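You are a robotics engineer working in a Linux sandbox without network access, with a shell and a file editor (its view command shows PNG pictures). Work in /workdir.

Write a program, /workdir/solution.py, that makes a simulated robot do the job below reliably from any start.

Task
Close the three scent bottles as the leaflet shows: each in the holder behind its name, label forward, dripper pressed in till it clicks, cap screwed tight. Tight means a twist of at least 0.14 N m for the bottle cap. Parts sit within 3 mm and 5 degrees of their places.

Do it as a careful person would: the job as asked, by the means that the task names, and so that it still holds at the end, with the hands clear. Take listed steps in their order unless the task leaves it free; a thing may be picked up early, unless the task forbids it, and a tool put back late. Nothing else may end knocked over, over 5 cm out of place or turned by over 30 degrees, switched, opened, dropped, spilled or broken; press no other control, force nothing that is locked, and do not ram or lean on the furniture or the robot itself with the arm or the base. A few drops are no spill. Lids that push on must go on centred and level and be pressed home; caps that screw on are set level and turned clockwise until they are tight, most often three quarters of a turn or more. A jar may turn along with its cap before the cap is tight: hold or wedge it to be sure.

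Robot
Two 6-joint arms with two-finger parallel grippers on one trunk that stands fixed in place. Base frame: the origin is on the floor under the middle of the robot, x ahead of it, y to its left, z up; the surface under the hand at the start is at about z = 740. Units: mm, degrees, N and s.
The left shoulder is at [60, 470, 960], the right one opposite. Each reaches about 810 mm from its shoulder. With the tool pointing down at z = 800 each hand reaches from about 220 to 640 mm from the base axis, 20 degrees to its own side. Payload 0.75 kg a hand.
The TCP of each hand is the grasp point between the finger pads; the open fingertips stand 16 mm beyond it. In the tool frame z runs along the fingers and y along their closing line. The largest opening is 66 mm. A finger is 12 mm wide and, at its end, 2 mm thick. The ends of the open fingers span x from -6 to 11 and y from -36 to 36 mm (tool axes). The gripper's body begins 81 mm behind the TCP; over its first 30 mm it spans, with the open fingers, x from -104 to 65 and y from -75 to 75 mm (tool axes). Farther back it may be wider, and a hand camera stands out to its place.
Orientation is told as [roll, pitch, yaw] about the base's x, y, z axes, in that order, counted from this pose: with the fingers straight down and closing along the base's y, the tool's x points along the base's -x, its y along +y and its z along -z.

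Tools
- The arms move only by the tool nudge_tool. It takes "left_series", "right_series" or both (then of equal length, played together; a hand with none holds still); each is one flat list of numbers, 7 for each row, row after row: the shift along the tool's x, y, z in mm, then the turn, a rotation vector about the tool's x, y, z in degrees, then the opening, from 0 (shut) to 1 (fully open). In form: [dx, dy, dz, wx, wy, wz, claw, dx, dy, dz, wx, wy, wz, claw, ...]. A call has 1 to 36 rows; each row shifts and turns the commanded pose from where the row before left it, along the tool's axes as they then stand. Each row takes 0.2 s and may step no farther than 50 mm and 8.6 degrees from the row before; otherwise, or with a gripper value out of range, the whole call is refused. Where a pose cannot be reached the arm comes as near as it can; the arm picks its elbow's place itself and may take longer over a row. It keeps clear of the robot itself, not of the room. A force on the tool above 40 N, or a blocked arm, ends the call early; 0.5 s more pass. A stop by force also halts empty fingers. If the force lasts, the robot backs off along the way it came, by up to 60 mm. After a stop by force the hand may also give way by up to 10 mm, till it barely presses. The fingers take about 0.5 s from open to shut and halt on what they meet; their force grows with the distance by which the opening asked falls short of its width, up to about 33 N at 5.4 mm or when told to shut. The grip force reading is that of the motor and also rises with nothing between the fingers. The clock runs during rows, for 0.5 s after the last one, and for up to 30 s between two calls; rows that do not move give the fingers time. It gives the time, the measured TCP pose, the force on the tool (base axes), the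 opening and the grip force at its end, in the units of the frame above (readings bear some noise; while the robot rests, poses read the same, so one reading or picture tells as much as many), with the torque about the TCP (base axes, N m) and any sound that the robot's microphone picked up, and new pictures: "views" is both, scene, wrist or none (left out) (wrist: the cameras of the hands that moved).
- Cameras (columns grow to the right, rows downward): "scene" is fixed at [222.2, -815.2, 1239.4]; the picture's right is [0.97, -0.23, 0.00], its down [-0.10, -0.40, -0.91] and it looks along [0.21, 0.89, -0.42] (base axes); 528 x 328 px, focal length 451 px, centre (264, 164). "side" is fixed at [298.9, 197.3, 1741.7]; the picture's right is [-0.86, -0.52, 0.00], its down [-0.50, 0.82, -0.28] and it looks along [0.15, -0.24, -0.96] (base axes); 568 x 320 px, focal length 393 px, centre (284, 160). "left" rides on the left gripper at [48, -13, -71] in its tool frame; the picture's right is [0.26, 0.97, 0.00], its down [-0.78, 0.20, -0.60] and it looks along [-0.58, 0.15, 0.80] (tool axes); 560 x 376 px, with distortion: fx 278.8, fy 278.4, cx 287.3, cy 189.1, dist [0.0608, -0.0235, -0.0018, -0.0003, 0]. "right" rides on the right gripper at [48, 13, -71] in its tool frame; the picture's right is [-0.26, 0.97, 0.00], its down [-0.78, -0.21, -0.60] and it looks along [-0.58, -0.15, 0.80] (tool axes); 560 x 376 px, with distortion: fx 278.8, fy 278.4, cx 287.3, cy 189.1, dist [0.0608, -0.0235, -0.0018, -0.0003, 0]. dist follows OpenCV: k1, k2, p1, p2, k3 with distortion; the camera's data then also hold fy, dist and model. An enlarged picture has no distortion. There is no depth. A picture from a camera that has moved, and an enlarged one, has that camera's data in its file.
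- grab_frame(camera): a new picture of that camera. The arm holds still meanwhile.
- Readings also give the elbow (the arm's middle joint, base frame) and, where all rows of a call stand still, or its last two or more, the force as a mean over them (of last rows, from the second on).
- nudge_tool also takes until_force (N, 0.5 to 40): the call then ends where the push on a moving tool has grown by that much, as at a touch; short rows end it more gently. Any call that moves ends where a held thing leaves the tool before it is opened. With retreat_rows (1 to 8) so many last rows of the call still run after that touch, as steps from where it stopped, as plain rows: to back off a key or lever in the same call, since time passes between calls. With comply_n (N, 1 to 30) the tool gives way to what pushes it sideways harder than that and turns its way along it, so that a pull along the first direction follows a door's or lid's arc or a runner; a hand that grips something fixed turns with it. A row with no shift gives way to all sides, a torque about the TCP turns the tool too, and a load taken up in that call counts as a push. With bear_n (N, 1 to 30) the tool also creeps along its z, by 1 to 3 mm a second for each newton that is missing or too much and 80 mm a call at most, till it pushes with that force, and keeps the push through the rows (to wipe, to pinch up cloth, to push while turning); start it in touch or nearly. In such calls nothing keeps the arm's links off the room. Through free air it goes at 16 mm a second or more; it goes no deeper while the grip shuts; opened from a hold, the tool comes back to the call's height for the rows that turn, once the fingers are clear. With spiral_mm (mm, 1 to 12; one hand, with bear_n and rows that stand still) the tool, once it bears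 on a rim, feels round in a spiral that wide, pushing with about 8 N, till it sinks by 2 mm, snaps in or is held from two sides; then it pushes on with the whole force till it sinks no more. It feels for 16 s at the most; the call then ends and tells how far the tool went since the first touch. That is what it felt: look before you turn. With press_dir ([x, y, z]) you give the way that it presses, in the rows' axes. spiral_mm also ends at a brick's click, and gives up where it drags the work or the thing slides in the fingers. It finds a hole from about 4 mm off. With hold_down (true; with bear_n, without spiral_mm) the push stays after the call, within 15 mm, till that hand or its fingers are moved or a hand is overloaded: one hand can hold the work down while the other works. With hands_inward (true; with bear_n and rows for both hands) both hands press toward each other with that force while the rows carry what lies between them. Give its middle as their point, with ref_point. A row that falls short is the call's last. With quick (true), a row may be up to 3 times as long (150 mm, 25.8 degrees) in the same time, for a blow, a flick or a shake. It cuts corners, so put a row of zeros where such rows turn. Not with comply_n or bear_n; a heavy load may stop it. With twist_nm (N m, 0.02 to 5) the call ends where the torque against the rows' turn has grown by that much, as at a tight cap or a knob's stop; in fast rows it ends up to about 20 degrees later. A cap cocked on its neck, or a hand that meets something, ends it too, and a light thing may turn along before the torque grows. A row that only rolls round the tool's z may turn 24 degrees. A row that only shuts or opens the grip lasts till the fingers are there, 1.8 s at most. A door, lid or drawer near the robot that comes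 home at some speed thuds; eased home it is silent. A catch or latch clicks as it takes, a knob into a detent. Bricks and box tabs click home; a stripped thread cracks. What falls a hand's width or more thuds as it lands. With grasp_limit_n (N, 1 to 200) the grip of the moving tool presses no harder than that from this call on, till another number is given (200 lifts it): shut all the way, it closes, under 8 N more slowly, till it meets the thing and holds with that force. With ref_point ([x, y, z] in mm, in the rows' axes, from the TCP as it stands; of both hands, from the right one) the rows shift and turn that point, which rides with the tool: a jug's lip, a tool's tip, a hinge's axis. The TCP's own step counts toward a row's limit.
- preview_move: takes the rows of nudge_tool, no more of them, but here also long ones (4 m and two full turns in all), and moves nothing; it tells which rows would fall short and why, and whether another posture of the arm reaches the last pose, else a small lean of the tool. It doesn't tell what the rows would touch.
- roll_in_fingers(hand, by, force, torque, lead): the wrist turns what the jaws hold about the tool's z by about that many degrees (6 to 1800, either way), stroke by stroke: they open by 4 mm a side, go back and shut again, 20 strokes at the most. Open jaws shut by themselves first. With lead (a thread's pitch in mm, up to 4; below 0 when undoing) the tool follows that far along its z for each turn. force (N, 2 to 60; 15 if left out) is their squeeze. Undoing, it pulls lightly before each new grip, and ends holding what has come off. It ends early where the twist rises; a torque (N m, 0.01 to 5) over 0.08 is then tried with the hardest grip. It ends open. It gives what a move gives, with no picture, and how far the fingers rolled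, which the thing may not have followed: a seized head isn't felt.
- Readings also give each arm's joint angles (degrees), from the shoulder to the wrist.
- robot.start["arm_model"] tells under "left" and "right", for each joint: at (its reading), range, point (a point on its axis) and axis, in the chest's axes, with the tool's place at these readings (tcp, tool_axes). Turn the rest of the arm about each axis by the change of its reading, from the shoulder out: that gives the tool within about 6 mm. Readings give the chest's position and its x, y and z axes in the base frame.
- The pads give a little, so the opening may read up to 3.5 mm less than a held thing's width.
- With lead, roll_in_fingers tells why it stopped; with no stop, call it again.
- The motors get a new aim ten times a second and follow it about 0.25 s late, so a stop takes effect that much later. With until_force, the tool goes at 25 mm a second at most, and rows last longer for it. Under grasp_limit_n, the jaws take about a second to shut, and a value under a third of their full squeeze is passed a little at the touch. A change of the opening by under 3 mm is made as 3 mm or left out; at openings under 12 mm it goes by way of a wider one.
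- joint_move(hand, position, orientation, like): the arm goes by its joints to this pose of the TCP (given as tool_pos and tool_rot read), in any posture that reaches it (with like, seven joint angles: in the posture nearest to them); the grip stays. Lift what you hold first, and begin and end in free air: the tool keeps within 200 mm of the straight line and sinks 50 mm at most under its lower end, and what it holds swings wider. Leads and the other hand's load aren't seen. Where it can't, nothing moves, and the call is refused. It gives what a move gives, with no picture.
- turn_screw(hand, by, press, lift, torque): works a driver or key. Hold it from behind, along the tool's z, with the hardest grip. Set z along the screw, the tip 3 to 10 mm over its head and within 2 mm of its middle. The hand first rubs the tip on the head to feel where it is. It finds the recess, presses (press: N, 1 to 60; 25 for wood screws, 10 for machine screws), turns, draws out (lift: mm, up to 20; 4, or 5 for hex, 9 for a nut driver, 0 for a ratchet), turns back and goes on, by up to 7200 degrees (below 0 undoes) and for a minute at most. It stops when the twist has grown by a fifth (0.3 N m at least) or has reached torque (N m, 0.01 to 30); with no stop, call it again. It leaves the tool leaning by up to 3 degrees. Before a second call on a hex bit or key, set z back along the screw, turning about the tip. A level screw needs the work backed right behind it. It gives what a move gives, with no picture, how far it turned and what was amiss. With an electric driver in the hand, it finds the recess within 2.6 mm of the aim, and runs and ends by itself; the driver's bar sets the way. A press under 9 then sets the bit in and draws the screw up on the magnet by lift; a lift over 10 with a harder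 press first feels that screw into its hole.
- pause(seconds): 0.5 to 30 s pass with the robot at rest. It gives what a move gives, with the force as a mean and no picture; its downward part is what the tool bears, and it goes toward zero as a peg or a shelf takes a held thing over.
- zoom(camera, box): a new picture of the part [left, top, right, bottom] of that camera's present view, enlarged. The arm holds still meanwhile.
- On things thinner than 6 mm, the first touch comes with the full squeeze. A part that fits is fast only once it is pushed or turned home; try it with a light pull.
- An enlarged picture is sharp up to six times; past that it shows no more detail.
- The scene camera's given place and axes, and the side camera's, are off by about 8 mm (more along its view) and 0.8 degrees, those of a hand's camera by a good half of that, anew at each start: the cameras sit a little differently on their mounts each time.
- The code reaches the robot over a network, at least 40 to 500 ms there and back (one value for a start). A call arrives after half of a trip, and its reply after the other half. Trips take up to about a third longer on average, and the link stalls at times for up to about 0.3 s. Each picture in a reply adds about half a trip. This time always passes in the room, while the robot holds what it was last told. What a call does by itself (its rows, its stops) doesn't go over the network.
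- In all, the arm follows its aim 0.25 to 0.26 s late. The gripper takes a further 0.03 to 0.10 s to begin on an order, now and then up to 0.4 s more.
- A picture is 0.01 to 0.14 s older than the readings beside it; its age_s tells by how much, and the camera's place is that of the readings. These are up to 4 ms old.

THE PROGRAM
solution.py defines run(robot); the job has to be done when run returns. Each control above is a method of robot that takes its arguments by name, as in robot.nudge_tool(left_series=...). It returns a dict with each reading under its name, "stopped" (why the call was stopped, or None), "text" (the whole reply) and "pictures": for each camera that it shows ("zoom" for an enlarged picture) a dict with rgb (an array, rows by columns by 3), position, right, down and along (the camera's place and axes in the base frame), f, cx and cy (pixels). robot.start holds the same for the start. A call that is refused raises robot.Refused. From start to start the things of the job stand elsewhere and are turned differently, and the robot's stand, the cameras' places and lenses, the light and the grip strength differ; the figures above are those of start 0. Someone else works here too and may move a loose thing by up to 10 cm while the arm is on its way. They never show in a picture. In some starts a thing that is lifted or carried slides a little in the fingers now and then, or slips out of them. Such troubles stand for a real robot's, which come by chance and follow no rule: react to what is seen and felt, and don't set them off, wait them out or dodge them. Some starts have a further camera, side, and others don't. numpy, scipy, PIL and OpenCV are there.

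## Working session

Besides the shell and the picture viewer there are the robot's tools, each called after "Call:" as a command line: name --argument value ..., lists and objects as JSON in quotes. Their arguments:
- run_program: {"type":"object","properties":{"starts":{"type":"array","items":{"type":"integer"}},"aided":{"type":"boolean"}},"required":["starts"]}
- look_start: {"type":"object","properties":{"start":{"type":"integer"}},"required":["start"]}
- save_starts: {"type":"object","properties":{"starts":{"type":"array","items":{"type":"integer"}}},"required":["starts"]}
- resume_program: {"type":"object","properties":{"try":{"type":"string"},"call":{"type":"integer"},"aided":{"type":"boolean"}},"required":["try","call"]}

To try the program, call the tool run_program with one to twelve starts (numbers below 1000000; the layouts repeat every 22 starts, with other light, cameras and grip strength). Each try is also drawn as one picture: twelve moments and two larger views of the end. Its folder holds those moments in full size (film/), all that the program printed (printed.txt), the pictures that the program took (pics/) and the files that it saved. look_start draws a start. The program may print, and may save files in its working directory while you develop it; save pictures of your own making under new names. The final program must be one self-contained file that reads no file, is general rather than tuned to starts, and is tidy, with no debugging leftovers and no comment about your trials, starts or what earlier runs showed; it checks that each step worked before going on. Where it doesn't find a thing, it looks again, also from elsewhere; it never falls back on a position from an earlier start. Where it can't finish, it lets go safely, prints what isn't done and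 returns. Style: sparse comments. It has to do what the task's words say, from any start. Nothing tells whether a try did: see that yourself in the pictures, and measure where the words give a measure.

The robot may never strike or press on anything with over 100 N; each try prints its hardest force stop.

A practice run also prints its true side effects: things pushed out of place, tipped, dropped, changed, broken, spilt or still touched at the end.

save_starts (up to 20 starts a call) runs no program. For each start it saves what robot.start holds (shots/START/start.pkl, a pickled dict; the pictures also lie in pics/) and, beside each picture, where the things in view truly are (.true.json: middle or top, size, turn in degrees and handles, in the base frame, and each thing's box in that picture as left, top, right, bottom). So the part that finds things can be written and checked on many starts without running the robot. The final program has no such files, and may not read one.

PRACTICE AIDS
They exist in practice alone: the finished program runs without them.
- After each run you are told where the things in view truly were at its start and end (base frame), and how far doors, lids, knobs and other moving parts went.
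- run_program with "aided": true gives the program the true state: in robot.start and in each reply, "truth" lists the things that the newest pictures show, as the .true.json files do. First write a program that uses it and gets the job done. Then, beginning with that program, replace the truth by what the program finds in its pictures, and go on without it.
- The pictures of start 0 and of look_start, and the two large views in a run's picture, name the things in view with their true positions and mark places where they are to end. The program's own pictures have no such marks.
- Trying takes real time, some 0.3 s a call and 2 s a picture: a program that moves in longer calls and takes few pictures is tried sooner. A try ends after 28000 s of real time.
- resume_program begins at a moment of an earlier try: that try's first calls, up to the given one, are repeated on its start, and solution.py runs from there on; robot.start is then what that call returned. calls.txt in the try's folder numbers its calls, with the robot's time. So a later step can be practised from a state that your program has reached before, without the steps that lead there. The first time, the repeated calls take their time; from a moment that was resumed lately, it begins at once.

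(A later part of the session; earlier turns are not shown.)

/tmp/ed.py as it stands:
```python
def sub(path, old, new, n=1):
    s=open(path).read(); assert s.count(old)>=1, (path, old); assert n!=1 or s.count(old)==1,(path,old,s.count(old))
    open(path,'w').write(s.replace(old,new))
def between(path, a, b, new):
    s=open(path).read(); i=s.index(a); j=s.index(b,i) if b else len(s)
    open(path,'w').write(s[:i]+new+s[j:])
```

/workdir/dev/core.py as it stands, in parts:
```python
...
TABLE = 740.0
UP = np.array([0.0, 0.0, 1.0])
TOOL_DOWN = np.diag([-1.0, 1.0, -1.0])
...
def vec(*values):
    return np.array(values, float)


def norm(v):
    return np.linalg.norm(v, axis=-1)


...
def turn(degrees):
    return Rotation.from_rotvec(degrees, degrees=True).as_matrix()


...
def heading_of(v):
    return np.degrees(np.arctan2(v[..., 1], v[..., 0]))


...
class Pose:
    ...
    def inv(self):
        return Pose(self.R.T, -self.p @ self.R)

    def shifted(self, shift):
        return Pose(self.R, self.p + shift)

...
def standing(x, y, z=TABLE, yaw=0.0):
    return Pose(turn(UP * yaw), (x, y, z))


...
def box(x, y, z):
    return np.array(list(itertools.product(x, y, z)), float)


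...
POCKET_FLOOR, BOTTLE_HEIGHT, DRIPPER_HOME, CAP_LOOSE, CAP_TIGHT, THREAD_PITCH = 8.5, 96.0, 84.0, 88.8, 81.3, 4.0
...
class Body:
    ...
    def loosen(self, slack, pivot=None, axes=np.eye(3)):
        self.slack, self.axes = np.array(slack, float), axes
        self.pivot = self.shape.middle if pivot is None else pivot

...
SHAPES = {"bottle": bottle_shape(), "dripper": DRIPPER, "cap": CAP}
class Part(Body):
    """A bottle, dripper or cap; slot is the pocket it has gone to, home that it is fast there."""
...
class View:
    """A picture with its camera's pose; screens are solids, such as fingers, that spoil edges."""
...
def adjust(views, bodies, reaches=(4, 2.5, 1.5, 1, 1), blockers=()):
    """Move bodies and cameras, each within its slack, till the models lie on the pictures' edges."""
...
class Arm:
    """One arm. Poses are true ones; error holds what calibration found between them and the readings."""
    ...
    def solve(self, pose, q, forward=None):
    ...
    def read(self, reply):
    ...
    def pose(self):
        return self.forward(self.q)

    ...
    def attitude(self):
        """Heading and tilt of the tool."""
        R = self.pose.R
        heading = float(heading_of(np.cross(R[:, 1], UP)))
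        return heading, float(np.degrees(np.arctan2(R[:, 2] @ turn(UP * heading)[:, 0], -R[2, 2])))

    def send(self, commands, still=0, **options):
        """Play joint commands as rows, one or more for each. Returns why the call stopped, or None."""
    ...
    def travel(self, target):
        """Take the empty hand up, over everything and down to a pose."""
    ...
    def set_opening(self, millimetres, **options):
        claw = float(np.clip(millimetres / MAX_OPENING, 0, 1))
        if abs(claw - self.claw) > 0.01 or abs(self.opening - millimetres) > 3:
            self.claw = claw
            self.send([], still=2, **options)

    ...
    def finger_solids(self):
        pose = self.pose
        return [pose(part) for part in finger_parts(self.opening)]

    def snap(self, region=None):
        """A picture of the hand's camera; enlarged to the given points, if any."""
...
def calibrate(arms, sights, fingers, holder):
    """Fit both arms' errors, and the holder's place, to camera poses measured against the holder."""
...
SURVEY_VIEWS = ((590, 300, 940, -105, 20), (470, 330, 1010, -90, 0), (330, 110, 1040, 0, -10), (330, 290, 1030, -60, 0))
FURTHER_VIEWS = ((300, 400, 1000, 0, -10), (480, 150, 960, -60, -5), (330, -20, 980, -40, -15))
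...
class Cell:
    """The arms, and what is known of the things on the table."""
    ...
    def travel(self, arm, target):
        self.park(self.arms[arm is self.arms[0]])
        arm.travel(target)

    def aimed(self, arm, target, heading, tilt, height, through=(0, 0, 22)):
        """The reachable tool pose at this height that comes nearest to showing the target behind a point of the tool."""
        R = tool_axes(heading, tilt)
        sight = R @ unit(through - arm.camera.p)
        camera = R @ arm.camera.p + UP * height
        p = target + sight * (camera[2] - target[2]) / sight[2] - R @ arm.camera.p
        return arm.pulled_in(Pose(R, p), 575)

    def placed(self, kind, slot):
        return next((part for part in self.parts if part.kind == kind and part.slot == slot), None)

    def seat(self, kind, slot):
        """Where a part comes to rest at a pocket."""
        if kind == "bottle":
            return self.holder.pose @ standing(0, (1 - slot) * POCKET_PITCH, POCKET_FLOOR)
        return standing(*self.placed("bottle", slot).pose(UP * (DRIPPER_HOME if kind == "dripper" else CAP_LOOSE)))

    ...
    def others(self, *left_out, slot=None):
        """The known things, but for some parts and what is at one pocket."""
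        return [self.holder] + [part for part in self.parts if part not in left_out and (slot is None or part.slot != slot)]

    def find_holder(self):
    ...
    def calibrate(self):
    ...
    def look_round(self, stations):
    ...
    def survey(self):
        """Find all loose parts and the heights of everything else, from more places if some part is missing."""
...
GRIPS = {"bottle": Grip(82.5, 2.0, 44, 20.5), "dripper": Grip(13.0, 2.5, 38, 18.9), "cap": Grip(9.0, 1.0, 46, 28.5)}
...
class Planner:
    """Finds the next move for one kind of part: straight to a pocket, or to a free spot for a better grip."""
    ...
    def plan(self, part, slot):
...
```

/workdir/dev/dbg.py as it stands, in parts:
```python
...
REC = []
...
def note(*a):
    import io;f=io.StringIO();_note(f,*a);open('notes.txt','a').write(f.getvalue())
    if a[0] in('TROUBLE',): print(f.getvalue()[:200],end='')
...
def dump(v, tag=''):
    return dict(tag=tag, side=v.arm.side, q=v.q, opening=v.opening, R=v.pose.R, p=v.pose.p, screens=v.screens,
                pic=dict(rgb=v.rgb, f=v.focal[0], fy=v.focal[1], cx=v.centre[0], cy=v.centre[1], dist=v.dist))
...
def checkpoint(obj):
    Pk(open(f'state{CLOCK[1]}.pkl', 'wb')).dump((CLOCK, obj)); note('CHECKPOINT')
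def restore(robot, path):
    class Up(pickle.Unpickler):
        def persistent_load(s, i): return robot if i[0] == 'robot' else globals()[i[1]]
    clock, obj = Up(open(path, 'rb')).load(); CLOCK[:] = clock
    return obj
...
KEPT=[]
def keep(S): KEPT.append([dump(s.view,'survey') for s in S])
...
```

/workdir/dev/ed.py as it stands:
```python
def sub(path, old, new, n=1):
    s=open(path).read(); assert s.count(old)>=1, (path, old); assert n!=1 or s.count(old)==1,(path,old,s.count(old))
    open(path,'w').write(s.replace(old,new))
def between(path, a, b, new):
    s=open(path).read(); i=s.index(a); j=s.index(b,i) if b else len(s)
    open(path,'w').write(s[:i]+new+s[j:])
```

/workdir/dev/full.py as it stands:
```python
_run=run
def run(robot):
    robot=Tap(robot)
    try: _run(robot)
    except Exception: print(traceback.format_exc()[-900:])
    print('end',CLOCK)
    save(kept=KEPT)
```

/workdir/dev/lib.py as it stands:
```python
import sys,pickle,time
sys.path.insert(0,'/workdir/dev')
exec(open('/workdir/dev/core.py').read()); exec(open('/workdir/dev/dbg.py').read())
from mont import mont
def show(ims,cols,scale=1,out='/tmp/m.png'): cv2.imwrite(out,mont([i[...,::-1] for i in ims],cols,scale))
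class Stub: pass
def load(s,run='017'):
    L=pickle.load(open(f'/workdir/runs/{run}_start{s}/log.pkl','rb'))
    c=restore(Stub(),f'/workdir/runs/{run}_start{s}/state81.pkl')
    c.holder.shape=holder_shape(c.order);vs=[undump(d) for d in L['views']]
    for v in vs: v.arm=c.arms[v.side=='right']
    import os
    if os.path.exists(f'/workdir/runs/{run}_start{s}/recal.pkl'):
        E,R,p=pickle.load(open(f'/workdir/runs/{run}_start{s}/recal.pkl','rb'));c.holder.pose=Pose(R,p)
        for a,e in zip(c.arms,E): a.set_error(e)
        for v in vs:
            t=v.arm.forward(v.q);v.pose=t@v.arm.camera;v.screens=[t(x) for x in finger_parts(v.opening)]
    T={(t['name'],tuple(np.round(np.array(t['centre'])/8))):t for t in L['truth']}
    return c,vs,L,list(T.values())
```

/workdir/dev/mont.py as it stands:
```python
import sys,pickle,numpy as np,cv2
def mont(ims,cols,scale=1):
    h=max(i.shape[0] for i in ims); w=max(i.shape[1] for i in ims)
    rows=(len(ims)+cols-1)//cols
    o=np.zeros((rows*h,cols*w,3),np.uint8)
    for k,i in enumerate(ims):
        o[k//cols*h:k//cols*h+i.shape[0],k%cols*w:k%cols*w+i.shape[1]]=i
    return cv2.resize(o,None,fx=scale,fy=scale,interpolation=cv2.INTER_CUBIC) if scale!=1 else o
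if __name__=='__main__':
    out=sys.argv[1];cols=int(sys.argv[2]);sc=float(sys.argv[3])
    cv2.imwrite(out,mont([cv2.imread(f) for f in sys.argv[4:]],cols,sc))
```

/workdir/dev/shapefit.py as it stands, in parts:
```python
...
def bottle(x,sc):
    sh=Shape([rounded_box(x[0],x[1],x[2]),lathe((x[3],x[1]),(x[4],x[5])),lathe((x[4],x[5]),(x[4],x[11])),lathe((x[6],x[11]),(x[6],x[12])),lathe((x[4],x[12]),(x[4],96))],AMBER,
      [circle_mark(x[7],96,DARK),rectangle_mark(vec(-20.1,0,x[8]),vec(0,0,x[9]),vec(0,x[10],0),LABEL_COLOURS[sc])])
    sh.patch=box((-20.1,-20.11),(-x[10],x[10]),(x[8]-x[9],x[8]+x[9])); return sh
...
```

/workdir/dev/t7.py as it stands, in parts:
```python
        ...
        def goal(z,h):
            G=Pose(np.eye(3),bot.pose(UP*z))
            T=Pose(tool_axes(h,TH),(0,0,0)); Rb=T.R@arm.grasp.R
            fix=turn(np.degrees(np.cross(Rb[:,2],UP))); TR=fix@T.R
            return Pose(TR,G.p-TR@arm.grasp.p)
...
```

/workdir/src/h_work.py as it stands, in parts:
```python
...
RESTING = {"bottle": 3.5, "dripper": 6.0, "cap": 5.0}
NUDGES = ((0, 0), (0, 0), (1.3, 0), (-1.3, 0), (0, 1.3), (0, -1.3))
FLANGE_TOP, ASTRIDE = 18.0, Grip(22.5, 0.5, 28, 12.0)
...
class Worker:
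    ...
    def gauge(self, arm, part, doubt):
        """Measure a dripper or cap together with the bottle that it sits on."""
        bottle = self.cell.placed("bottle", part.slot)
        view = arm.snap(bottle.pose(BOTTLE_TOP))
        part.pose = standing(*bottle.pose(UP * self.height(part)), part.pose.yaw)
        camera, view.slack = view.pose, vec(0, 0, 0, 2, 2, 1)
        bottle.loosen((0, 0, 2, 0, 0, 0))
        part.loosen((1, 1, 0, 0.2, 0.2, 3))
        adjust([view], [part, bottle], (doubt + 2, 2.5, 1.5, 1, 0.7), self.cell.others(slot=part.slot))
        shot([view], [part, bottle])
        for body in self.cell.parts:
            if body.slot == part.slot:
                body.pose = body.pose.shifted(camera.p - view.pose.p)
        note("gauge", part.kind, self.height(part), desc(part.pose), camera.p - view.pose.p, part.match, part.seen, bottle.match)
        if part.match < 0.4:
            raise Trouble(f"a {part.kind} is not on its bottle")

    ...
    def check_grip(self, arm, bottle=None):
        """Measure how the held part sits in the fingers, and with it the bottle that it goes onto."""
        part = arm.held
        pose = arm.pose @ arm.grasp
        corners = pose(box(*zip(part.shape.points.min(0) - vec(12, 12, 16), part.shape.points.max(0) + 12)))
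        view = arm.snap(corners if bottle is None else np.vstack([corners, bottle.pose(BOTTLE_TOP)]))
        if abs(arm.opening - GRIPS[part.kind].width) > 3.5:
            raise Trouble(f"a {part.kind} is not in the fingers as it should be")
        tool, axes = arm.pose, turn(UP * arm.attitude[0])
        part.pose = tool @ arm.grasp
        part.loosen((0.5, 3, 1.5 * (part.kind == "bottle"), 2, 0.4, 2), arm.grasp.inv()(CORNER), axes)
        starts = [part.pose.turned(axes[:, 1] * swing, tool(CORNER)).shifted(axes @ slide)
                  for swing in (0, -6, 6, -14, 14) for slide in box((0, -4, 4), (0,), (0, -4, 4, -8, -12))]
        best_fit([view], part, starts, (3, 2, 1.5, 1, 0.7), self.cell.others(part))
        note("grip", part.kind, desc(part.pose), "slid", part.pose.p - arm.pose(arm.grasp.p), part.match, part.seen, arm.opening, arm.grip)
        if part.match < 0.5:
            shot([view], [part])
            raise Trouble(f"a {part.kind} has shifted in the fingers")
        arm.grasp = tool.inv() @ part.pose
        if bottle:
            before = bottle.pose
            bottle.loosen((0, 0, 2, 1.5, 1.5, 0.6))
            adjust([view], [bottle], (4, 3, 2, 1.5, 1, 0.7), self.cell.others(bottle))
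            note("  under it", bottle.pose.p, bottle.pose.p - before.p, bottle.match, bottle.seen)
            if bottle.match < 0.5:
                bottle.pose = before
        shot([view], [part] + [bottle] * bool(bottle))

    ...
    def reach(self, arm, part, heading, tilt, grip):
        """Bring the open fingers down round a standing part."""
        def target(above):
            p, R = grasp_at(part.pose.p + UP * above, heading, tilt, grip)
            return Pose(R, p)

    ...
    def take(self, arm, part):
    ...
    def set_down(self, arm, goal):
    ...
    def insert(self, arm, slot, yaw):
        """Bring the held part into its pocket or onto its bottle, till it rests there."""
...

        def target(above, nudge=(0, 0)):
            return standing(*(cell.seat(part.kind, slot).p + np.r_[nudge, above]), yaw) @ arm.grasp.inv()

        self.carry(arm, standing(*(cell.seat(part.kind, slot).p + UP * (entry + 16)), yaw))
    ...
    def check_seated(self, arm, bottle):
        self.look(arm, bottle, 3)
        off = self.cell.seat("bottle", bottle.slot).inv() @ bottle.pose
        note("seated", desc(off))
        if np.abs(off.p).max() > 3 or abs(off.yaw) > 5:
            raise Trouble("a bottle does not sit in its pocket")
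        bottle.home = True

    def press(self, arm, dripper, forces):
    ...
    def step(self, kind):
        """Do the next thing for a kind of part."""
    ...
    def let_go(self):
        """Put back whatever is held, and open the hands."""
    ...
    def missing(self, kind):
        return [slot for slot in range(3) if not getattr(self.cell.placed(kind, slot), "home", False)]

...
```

```bash
cd /workdir && cat > dev/rel.py <<'EOF'
exec(open('/workdir/dev/lib.py').read())
import glob,re
kind=sys.argv[2]
for run in sorted(glob.glob(f'/workdir/runs/{sys.argv[1]}_start*')):
    rec=pickle.load(open(run+'/log.pkl','rb'))['rec'];L=open(run+'/notes.txt').read().split('\n');rows=[];gaps=[]
    for i,l in enumerate(L):
        if '] MOVE' in l: mv=l.split(']')[-3:];side,head,tilt=re.search(r'(left|right) (\S+) (\S+)',l).groups()
        if 'under it' in l and f'grip {kind}' in L[i-1]:
            n=int(re.search(r'#(\d+)',l)[1]);T=rec[n-1][2].get('truth',[])
            b=vec(*re.search(r'it \[(.*?)\]',l)[1].split());m=re.search(r'\[([^\[\]]*)\] yaw (\S+) lean \[(.*?)\]',L[i-1]);p=vec(*m[1].split());lean=vec(*m[3].split())
            c=p+SHAPES[kind].middle[2]*np.r_[lean/57.3,1]
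            tb=min([t for t in T if 'scent bottle' in t['name'] and 'leaf' not in t['name']],key=lambda t:norm(t['centre']-b-UP*48),default=None)
            tc=min([t for t in T if kind in t['name']],key=lambda t:norm(t['centre']-c),default=None)
            if tb and tc and norm(tc['centre']-c)<8: rows.append(np.r_[(c-b-UP*48)-(vec(*tc['centre'])-tb['centre']),tc['tilt'],norm(lean)])
            H=float(heading_of(np.cross((Rotation.from_euler("xyz",rec[n-2][2][side+'_tool_rot'],degrees=True).as_matrix()@TOOL_DOWN)[:,1],UP)))
        if f'inserted {kind}' in l:
            g=float(l.split()[4]);gaps.append(round(g))
            if g<5:
                e=np.mean(rows,0) if rows else np.zeros(5);print(run[-2:],side,round(H),tilt,'err tool',(e[:3]@turn(UP*H)).round(1),'tilt',e[3:].round(1),len(rows),gaps);rows=[];gaps=[]
EOF
python3 dev/rel.py 021 cap; python3 dev/rel.py 021 dripper | awk '{print $0}' | head -40
```

```text
66 right 22 25.0 err tool [-1.7  0.5  2.1] tilt [2.2 1.5] 5 [15, 15, 16, 3]
66 right 52 30.0 err tool [ 0.1  0.6 -0.1] tilt [1.  0.9] 2 [0]
66 right 43 40.0 err tool [0.3 0.5 0.1] tilt [1.5 0.7] 2 [0]
67 right -2 25.0 err tool [-1.8  0.5  1.3] tilt [1.  0.5] 5 [15, 8, 15, 1]
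67 right 68 25.0 err tool [0.2 0.9 1. ] tilt [0.5 0.5] 2 [1]
67 right 68 30.0 err tool [-1.   0.8  1. ] tilt [1.  0.7] 3 [14, 1]
68 right 23 25.0 err tool [-1.8  0.6  1.8] tilt [0.9 0.6] 7 [15, 15, 15, 15, 16, 2]
68 right 53 30.0 err tool [-0.8  0.8  0.5] tilt [1.  0.8] 2 [1]
68 right 43 40.0 err tool [ 0.4  1.  -0. ] tilt [1.  0.9] 2 [0]
69 right 29 25.0 err tool [-0.6  0.7  0.8] tilt [1.  0.7] 2 [1]
69 right 54 30.0 err tool [-0.6  0.2  0. ] tilt [0.  0.3] 2 [0]
69 right 44 40.0 err tool [ 0.2  0.1 -0.2] tilt [1.  1.1] 2 [0]
70 right 59 30.0 err tool [-0.9  0.6  0.3] tilt [1.  0.6] 2 [0]
70 right 39 25.0 err tool [0. 0. 0.] tilt [0. 0.] 0 [2]
70 right 65 35.0 err tool [0.1 0.8 1. ] tilt [1.  1.3] 2 [1]
71 right 29 25.0 err tool [-0.7  0.8  1.4] tilt [2.6 1.8] 5 [14, 8, 14, 2]
71 right 49 30.0 err tool [-0.8  0.2  0.8] tilt [1.7 1.1] 3 [14, 0]
71 right 43 40.0 err tool [ 0.4  0.1 -0.1] tilt [1.  1.2] 2 [0]
72 right 36 25.0 err tool [-0.8 -0.   0.8] tilt [1.5 1.4] 2 [1]
72 right 51 30.0 err tool [-0.8  0.6  0.2] tilt [1.3 0.7] 3 [7, 1]
72 right 41 40.0 err tool [-0.9  0.4  0.6] tilt [1.  0.6] 2 [0]
73 right 36 20.0 err tool [0.3 0.7 0.6] tilt [1.  0.2] 2 [0]
73 left -29 35.0 err tool [-0.7  0.2  0.7] tilt [0.5 0.3] 2 [1]
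73 right 66 35.0 err tool [-0.   0.7  0.1] tilt [1.  0.5] 2 [0]
74 right 7 25.0 err tool [-0.9  0.2  1. ] tilt [1.3 0.8] 3 [8, 2]
74 right 47 20.0 err tool [-1.3  0.8  1.6] tilt [0.5 0.4] 2 [2]
74 right 56 30.0 err tool [-0.3  0.3  0.3] tilt [0.5 0.4] 2 [1]
75 right 34 25.0 err tool [0. 0. 0.] tilt [0. 0.] 0 [1]
75 right 56 30.0 err tool [0. 0. 0.] tilt [0. 0.] 0 [0]
75 right 45 45.0 err tool [0. 0. 0.] tilt [0. 0.] 0 [0]
76 right 38 25.0 err tool [0.1 0.4 0.4] tilt [1.  0.6] 2 [1]
76 right 53 30.0 err tool [-0.4  0.4 -0.3] tilt [1.  0.2] 2 [0]
76 right 48 40.0 err tool [ 0.8  0.2 -0.3] tilt [1.  0.5] 2 [-1]
77 right 21 25.0 err tool [-1.8  0.7  2.2] tilt [1.  0.7] 2 [2]
77 right 56 30.0 err tool [-0.9  0.4  0.2] tilt [1.  0.8] 2 [0]
77 right 46 40.0 err tool [0.6 0.4 0. ] tilt [1.  0.5] 2 [-1]
66 left -44 30.0 err tool [ 0.  -0.2 -0. ] tilt [1.5 1.3] 2 [2]
66 right 18 25.0 err tool [-1.8  0.3  1.7] tilt [2.5 1.5] 2 [3]
66 right 58 30.0 err tool [-0.  -0.1  0.3] tilt [1.  0.6] 2 [1]
67 right 48 30.0 err tool [-0.3  0.6  0.4] tilt [1.  0.3] 2 [1]
67 right -3 20.0 err tool [-1.1  0.5  1.2] tilt [1.  0.2] 2 [2]
67 right -2 25.0 err tool [-0.2  0.2  0.4] tilt [0.5 0.7] 2 [1]
68 right 23 25.0 err tool [-1.4  1.1  1. ] tilt [1.5 0.8] 2 [3]
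68 left -40 30.0 err tool [ 0.  -0.9 -0.1] tilt [1.5 0.5] 2 [1]
68 right 59 35.0 err tool [-0.4  0.7  0.2] tilt [1.5 0.4] 2 [2]
69 right 29 25.0 err tool [-1.  -0.3  1. ] tilt [2. 1.] 2 [3]
69 left -43 30.0 err tool [-0.4 -0.4  0.7] tilt [1.5 1.1] 2 [2]
69 right 59 30.0 err tool [-0.4 -0.7  0.2] tilt [1.5 1.1] 2 [1]
70 right -1 25.0 err tool [-1.3 -0.   1.3] tilt [1.  0.5] 2 [4]
70 right 60 30.0 err tool [-0.4  0.1  0.6] tilt [1.  0.4] 2 [2]
70 right 44 35.0 err tool [-1.   0.   0.7] tilt [2. 1.] 2 [2]
71 right 24 25.0 err tool [-0.8 -0.   0.4] tilt [1.  0.4] 2 [3]
71 left -41 30.0 err tool [-1.3 -0.9  0.4] tilt [2.  0.6] 2 [1]
71 right 59 30.0 err tool [-0.3  0.5  0.7] tilt [1.  0.5] 2 [1]
72 right 30 25.0 err tool [-1.6 -0.1  0.6] tilt [2.  1.1] 2 [2]
72 left -42 30.0 err tool [-0.3 -0.7 -0.1] tilt [1.  0.7] 2 [1]
72 right 62 35.0 err tool [ 0.1  0.3 -0. ] tilt [1.  0.4] 2 [1]
73 right 56 30.0 err tool [-0.6  0.1 -0. ] tilt [1.  0.4] 2 [1]
73 right 36 20.0 err tool [-0.6  1.2  1. ] tilt [1.  0.3] 2 [2]
73 left -55 35.0 err tool [-1.1 -0.5  0.6] tilt [1.5 0.3] 2 [2]
74 right 2 25.0 err tool [-0.8  0.4  1. ] tilt [2.5 1.3] 2 [2]
74 right 2 25.0 err tool [-1.6  0.5  0.8] tilt [1.5 0.4] 2 [2]
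74 right 60 30.0 err tool [-0.7  0.8  0.8] tilt [1.  0.3] 2 [1]
75 right 35 25.0 err tool [0. 0. 0.] tilt [0. 0.] 0 [3]
75 left -39 30.0 err tool [0. 0. 0.] tilt [0. 0.] 0 [0]
75 right 40 35.0 err tool [0. 0. 0.] tilt [0. 0.] 0 [1]
76 right 38 25.0 err tool [-0.9  0.2  0.7] tilt [1.  0.5] 2 [2]
76 left -41 30.0 err tool [-0.2 -0.7 -0.1] tilt [1.  0.4] 2 [1]
76 right 63 30.0 err tool [-0.6  0.1  0.3] tilt [1.5 0.9] 2 [2]
77 right 16 25.0 err tool [-1.3  0.9  0.7] tilt [2.5 0.9] 2 [2]
77 left -45 30.0 err tool [-0.5  0.1  0.1] tilt [0.  0.8] 2 [2]
77 right 60 30.0 err tool [-0.7  0.2  0.6] tilt [1.  0.4] 2 [2]
```

```bash
cd /workdir && python3 dev/mont.py /tmp/m.png 2 1.3 runs/021_start68/v0514.jpg runs/021_start68/v0546.jpg && python3 -c "
import cv2;print(cv2.imread('/tmp/m.png').shape)"
```

```text
(488, 1456, 3)
```

View /tmp/m.png

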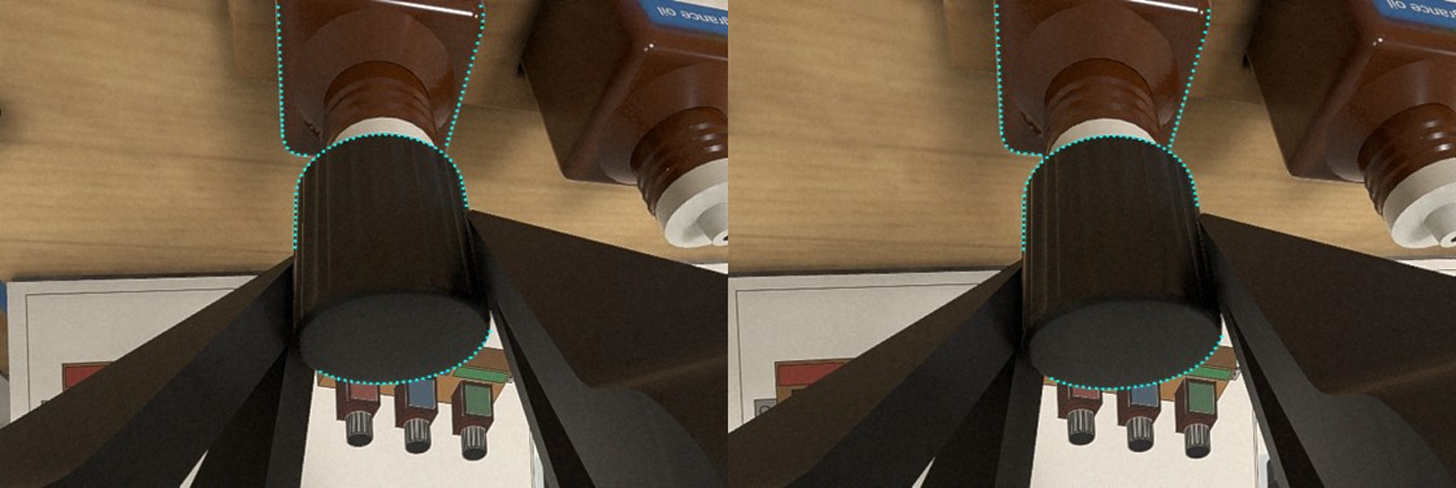

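```bash
cd /workdir && cat > dev/under.py <<'EOF'
exec(open('/workdir/dev/lib.py').read())
import glob,re,os,collections
from PIL import Image
def parse(l):
    m=re.search(r'\[([^\[\]]*)\] yaw (\S+) lean \[(.*?)\]',l);p=vec(*m[1].split());a=vec(*m[3].split())/57.3
    z=np.r_[a,np.sqrt(1-a@a)];return Pose(turn(np.degrees(np.cross(UP,z)))@turn(UP*float(m[2])),p)
R=collections.defaultdict(list)
for run in sorted(glob.glob('/workdir/runs/021_start*')+glob.glob('/workdir/runs/020_start*')*0):
    rec=pickle.load(open(run+'/log.pkl','rb'))['rec']
    zs=sorted(glob.glob(run+'/pics/*_zoom.png'),key=lambda f:int(os.path.basename(f).split('_')[0]))
    zi={i+1:f for i,f in zip([i for i,r in enumerate(rec) if r[0]=='zoom'],zs)}
    L=open(run+'/notes.txt').read().split('\n');k=0
    for i,l in enumerate(L[:-1]):
        n=int(re.search(r'#(\d+)',l)[1])
        if 'CHECKPOINT' in l: w=restore(Stub(),f'{run}/state{n}.pkl');k=0
        if 'under it' in l and n in zi:
            k+=1
            if k>2: continue
            kind=L[i-1].split()[3];side=rec[n-1][1]['camera'];arm=w.cell.arms[side=='right'];arm.read(rec[n-2][2]);c=w.cell
            held=Part(kind,parse(L[i-1]));old=vec(*re.search(r'it \[(.*?)\]',l)[1].split())
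            b=min([p for p in c.parts if p.kind=='bottle'],key=lambda p:norm(p.pose.p-old));stack=[p for p in c.parts if p.slot==b.slot]
            T=rec[n-1][2].get('truth',[])
            tb=min([t for t in T if 'scent bottle' in t['name'] and 'leaf' not in t['name']],key=lambda t:norm(t['centre']-b.centre),default=None)
            tc=min([t for t in T if kind in t['name']],key=lambda t:norm(t['centre']-held.centre),default=None)
            if not(tb and tc and norm(tc['centre']-held.centre)<8): continue
            tr=vec(*tc['centre'])-tb['centre']-UP*0.4;A=turn(UP*arm.attitude[0])*vec(1,arm.sign,1)
            out=[((held.centre-old-UP*48)-tr)@A]
            for use,zs_ in ((1,0.3),(2,0.3),(2,0.1)):
                v=View({**rec[n-1][3]['zoom'],'rgb':np.array(Image.open(zi[n]).convert('RGB'))},arm.pose@arm.camera,screens=arm.finger_solids())
                d=UP*(TABLE+POCKET_FLOOR-b.pose.p[2])
                for p in stack: p.pose=p.pose.shifted(d);p.loosen((0,)*6)
                if len(stack)>1: c.placed('dripper',b.slot).pose=standing(*b.pose(UP*DRIPPER_HOME))
                b.loosen((0,0,2,0,0,0));cam=v.pose;v.slack=vec(0,0,0,2,2,zs_)
                adjust([v],([b]+[p for p in stack if p is not b])[:use],(4,3,2,1.5,1,0.7),c.others(slot=b.slot)+[held]+[p for p in stack if p is not b]*(use==1))
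                out.append(((held.centre-(b.centre+cam.p-v.pose.p))-tr)@A)
            R[kind,k].append(out)
for key,v in R.items():
    v=np.array(v);print(key,len(v))
    for j in range(v.shape[1]): print('   mean',v[:,j].mean(0),'sd',v[:,j].std(0),'max',np.abs(v[:,j]).max(0))
EOF
python3 dev/under.py
```

```text
('dripper', 1) 33
   mean [-0.71 -0.41  0.93] sd [0.5  0.51 0.49] max [1.59 1.41 1.82]
   mean [-0.42 -0.36  0.58] sd [0.47 0.52 0.43] max [1.55 1.39 1.41]
   mean [-0.41 -0.36  0.57] sd [0.47 0.51 0.44] max [1.56 1.36 1.41]
   mean [-0.26 -0.32  0.4 ] sd [0.48 0.52 0.46] max [1.47 1.4  1.41]
('dripper', 2) 33
   mean [-0.72 -0.32  0.95] sd [0.66 0.45 0.54] max [2.2  1.21 2.38]
   mean [-0.38 -0.25  0.54] sd [0.57 0.44 0.39] max [1.63 1.08 1.67]
   mean [-0.38 -0.26  0.54] sd [0.57 0.44 0.39] max [1.64 1.08 1.67]
   mean [-0.27 -0.23  0.4 ] sd [0.58 0.44 0.4 ] max [1.43 1.08 1.37]
('cap', 1) 32
   mean [-0.44 -0.53  0.91] sd [0.75 0.31 0.7 ] max [2.09 1.02 2.38]
   mean [ 0.06 -0.36  0.28] sd [0.68 0.28 0.36] max [1.32 0.92 1.08]
   mean [ 0.09 -0.34  0.26] sd [0.68 0.29 0.37] max [1.4  0.82 1.08]
   mean [ 0.15 -0.32  0.2 ] sd [0.69 0.29 0.37] max [1.45 0.81 0.9 ]
('cap', 2) 32
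   mean [-0.46 -0.47  1.16] sd [0.67 0.4  0.72] max [2.07 1.2  2.96]
   mean [ 0.11 -0.31  0.5 ] sd [0.58 0.4  0.45] max [1.19 0.96 1.26]
   mean [ 0.11 -0.31  0.5 ] sd [0.58 0.4  0.45] max [1.19 0.95 1.26]
   mean [ 0.19 -0.28  0.4 ] sd [0.61 0.41 0.48] max [1.32 0.94 1.2 ]
```

```bash
cd /workdir && python3 - <<'EOF'
exec(open('/workdir/dev/ed.py').read())
p='src/h_work.py'
sub(p,"bottle.loosen((0, 0, 2, 1.5, 1.5, 0.6))","bottle.loosen((0, 0, 2, 2, 2, 0))")
sub(p,"vec(0, 0, 0, 2, 2, 1)","vec(0, 0, 0, 2, 2, 0)")
sub(p,'''        bottle.home = True
''','''        bottle.pose, bottle.home = bottle.pose.shifted(-UP * off.p[2]), True
''')
sub(p,"NUDGES = ((0, 0), (0, 0), (1.3, 0), (-1.3, 0), (0, 1.3), (0, -1.3))","NUDGES = vec((0, 0, 0), (0, 0, 0), (-1.2, 0, 0), (1.2, 0, 0), (0, 1.2, 0), (0, -1.2, 0))")
sub(p,'''        def target(above, nudge=(0, 0)):
            return standing(*(cell.seat(part.kind, slot).p + np.r_[nudge, above]), yaw) @ arm.grasp.inv()
''','''        def target(above, nudge=NUDGES[0]):
            shift = UP * above + turn(UP * arm.attitude[0]) @ nudge
            return standing(*(cell.seat(part.kind, slot).p + shift), yaw) @ arm.grasp.inv()
''')
EOF
cat > dev/slip.py <<'EOF'
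RNG=np.random.default_rng()
DROPS={'bottle':0,'dripper':0,'cap':0}
_follow=Arm.follow
_carry=Worker.carry
def follow_drop(self,poses,*a,**k):
    if not getattr(self,'drop',False): return _follow(self,poses,*a,**k)
    self.drop=False
    n=int(RNG.integers(2,len(poses)));claw=self.claw
    real=self.robot.nudge_tool
    path=[self.q]
    for pose in poses[:n+1]: path.append(self.solve(pose,path[-1]))
    cmds=[q+(self.command-self.q) for q in path[1:]]
    cut=max(len(cmds)-4,0)
    if cut: self.send(cmds[:cut])
    def tap(**kw):
        s=kw[self.side+'_series']
        for i in range(max(len(s)//7-2,0),len(s)//7): s[7*i+6]=min((self.opening+14)/66,1)
        return real(**kw)
    self.robot.__dict__['nudge_tool']=tap
    try: self.send(cmds[cut:])
    finally: del self.robot.__dict__['nudge_tool']
    note('DROPPED',self.held.kind,n,len(poses),(self.pose@self.grasp).p)
    self.send([],still=5);self.lost_aim=True
    return 'the held thing left the tool (practice)'
def carry_drop(self,arm,*a,**k):
    kind=arm.held.kind
    if DROPS[kind]>0 and RNG.random()<DROP_P: DROPS[kind]-=1;arm.drop=True
    return _carry(self,arm,*a,**k)
DROP_P=1.0
Arm.follow=follow_drop;Worker.carry=carry_drop
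EOF
cat > dev/drop0.py <<'EOF'
def _run(robot):
    cell=Cell(robot);w=Worker(cell);cell.find_holder();cell.calibrate();cell.survey()
    only_bottles=RNG.random()<0.3
    def drop_all(kind):
        DROPS[kind]=9
        for i in range(3):
            try:
                loose=[p for p in cell.parts if p.kind==kind and p.slot is None]
                if not loose: break
                slot=i
                if kind=='bottle': part=loose[0];slot=cell.order.index(part.scent) if part.scent is not None else i
                else: part=loose[0]
                move=Planner(cell,kind).plan(part,slot)
                w.reach(move.arm,part,move.heading,move.tilt,GRIPS[kind]);w.take(move.arm,part)
                if move.slot is None: w.set_down(move.arm,move.goal)
                else: w.insert(move.arm,slot,move.goal.yaw)
            except Trouble as t:
                note('T',t);w.let_go();cell.parts.remove(part)
    if only_bottles: drop_all('bottle')
    else:
        for i in range(12):
            if w.missing('bottle'):
                try:
                    if cell.relief is None: cell.survey()
                    w.step('bottle')
                except Trouble: w.let_go();cell.relief=None
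        drop_all('dripper');drop_all('cap')
    checkpoint(w)
    S=cell.look_round(SURVEY_VIEWS)+cell.look_round(FURTHER_VIEWS);keep(S)
    T={}
    for n,kw,r,p in REC[-60:]:
        for t in r.get('truth') or []: T[t['name'],tuple(np.round(np.array(t['centre'])/6))]=t
    close=[]
    for t in T.values():
        if t['name'] in('dripper','bottle cap') or t['name'].endswith('scent bottle'):
            note('END',t)
            if t['tilt']>5 and 250<t['centre'][0]<700 and t['centre'][2]>700:
                arm=cell.arms[int(t['centre'][1]<-50)]
                for heading in (0,-90):
                    try:
                        c=vec(*t['centre']);cell.travel(arm,cell.aimed(arm,c,heading*arm.sign,15,880,(20,0,16)));arm.set_opening(66)
                        r=65 if 'scent' in t['name'] else 28
                        close.append({**dump(arm.snap(c+box(*[(-r,r)]*3))),'truth':t})
                    except Trouble as e: note(e)
    KEPT.append(close)
EOF
python3 dev/build.py dbg.py slip.py full.py drop0.py
```

```text
(no output)
```

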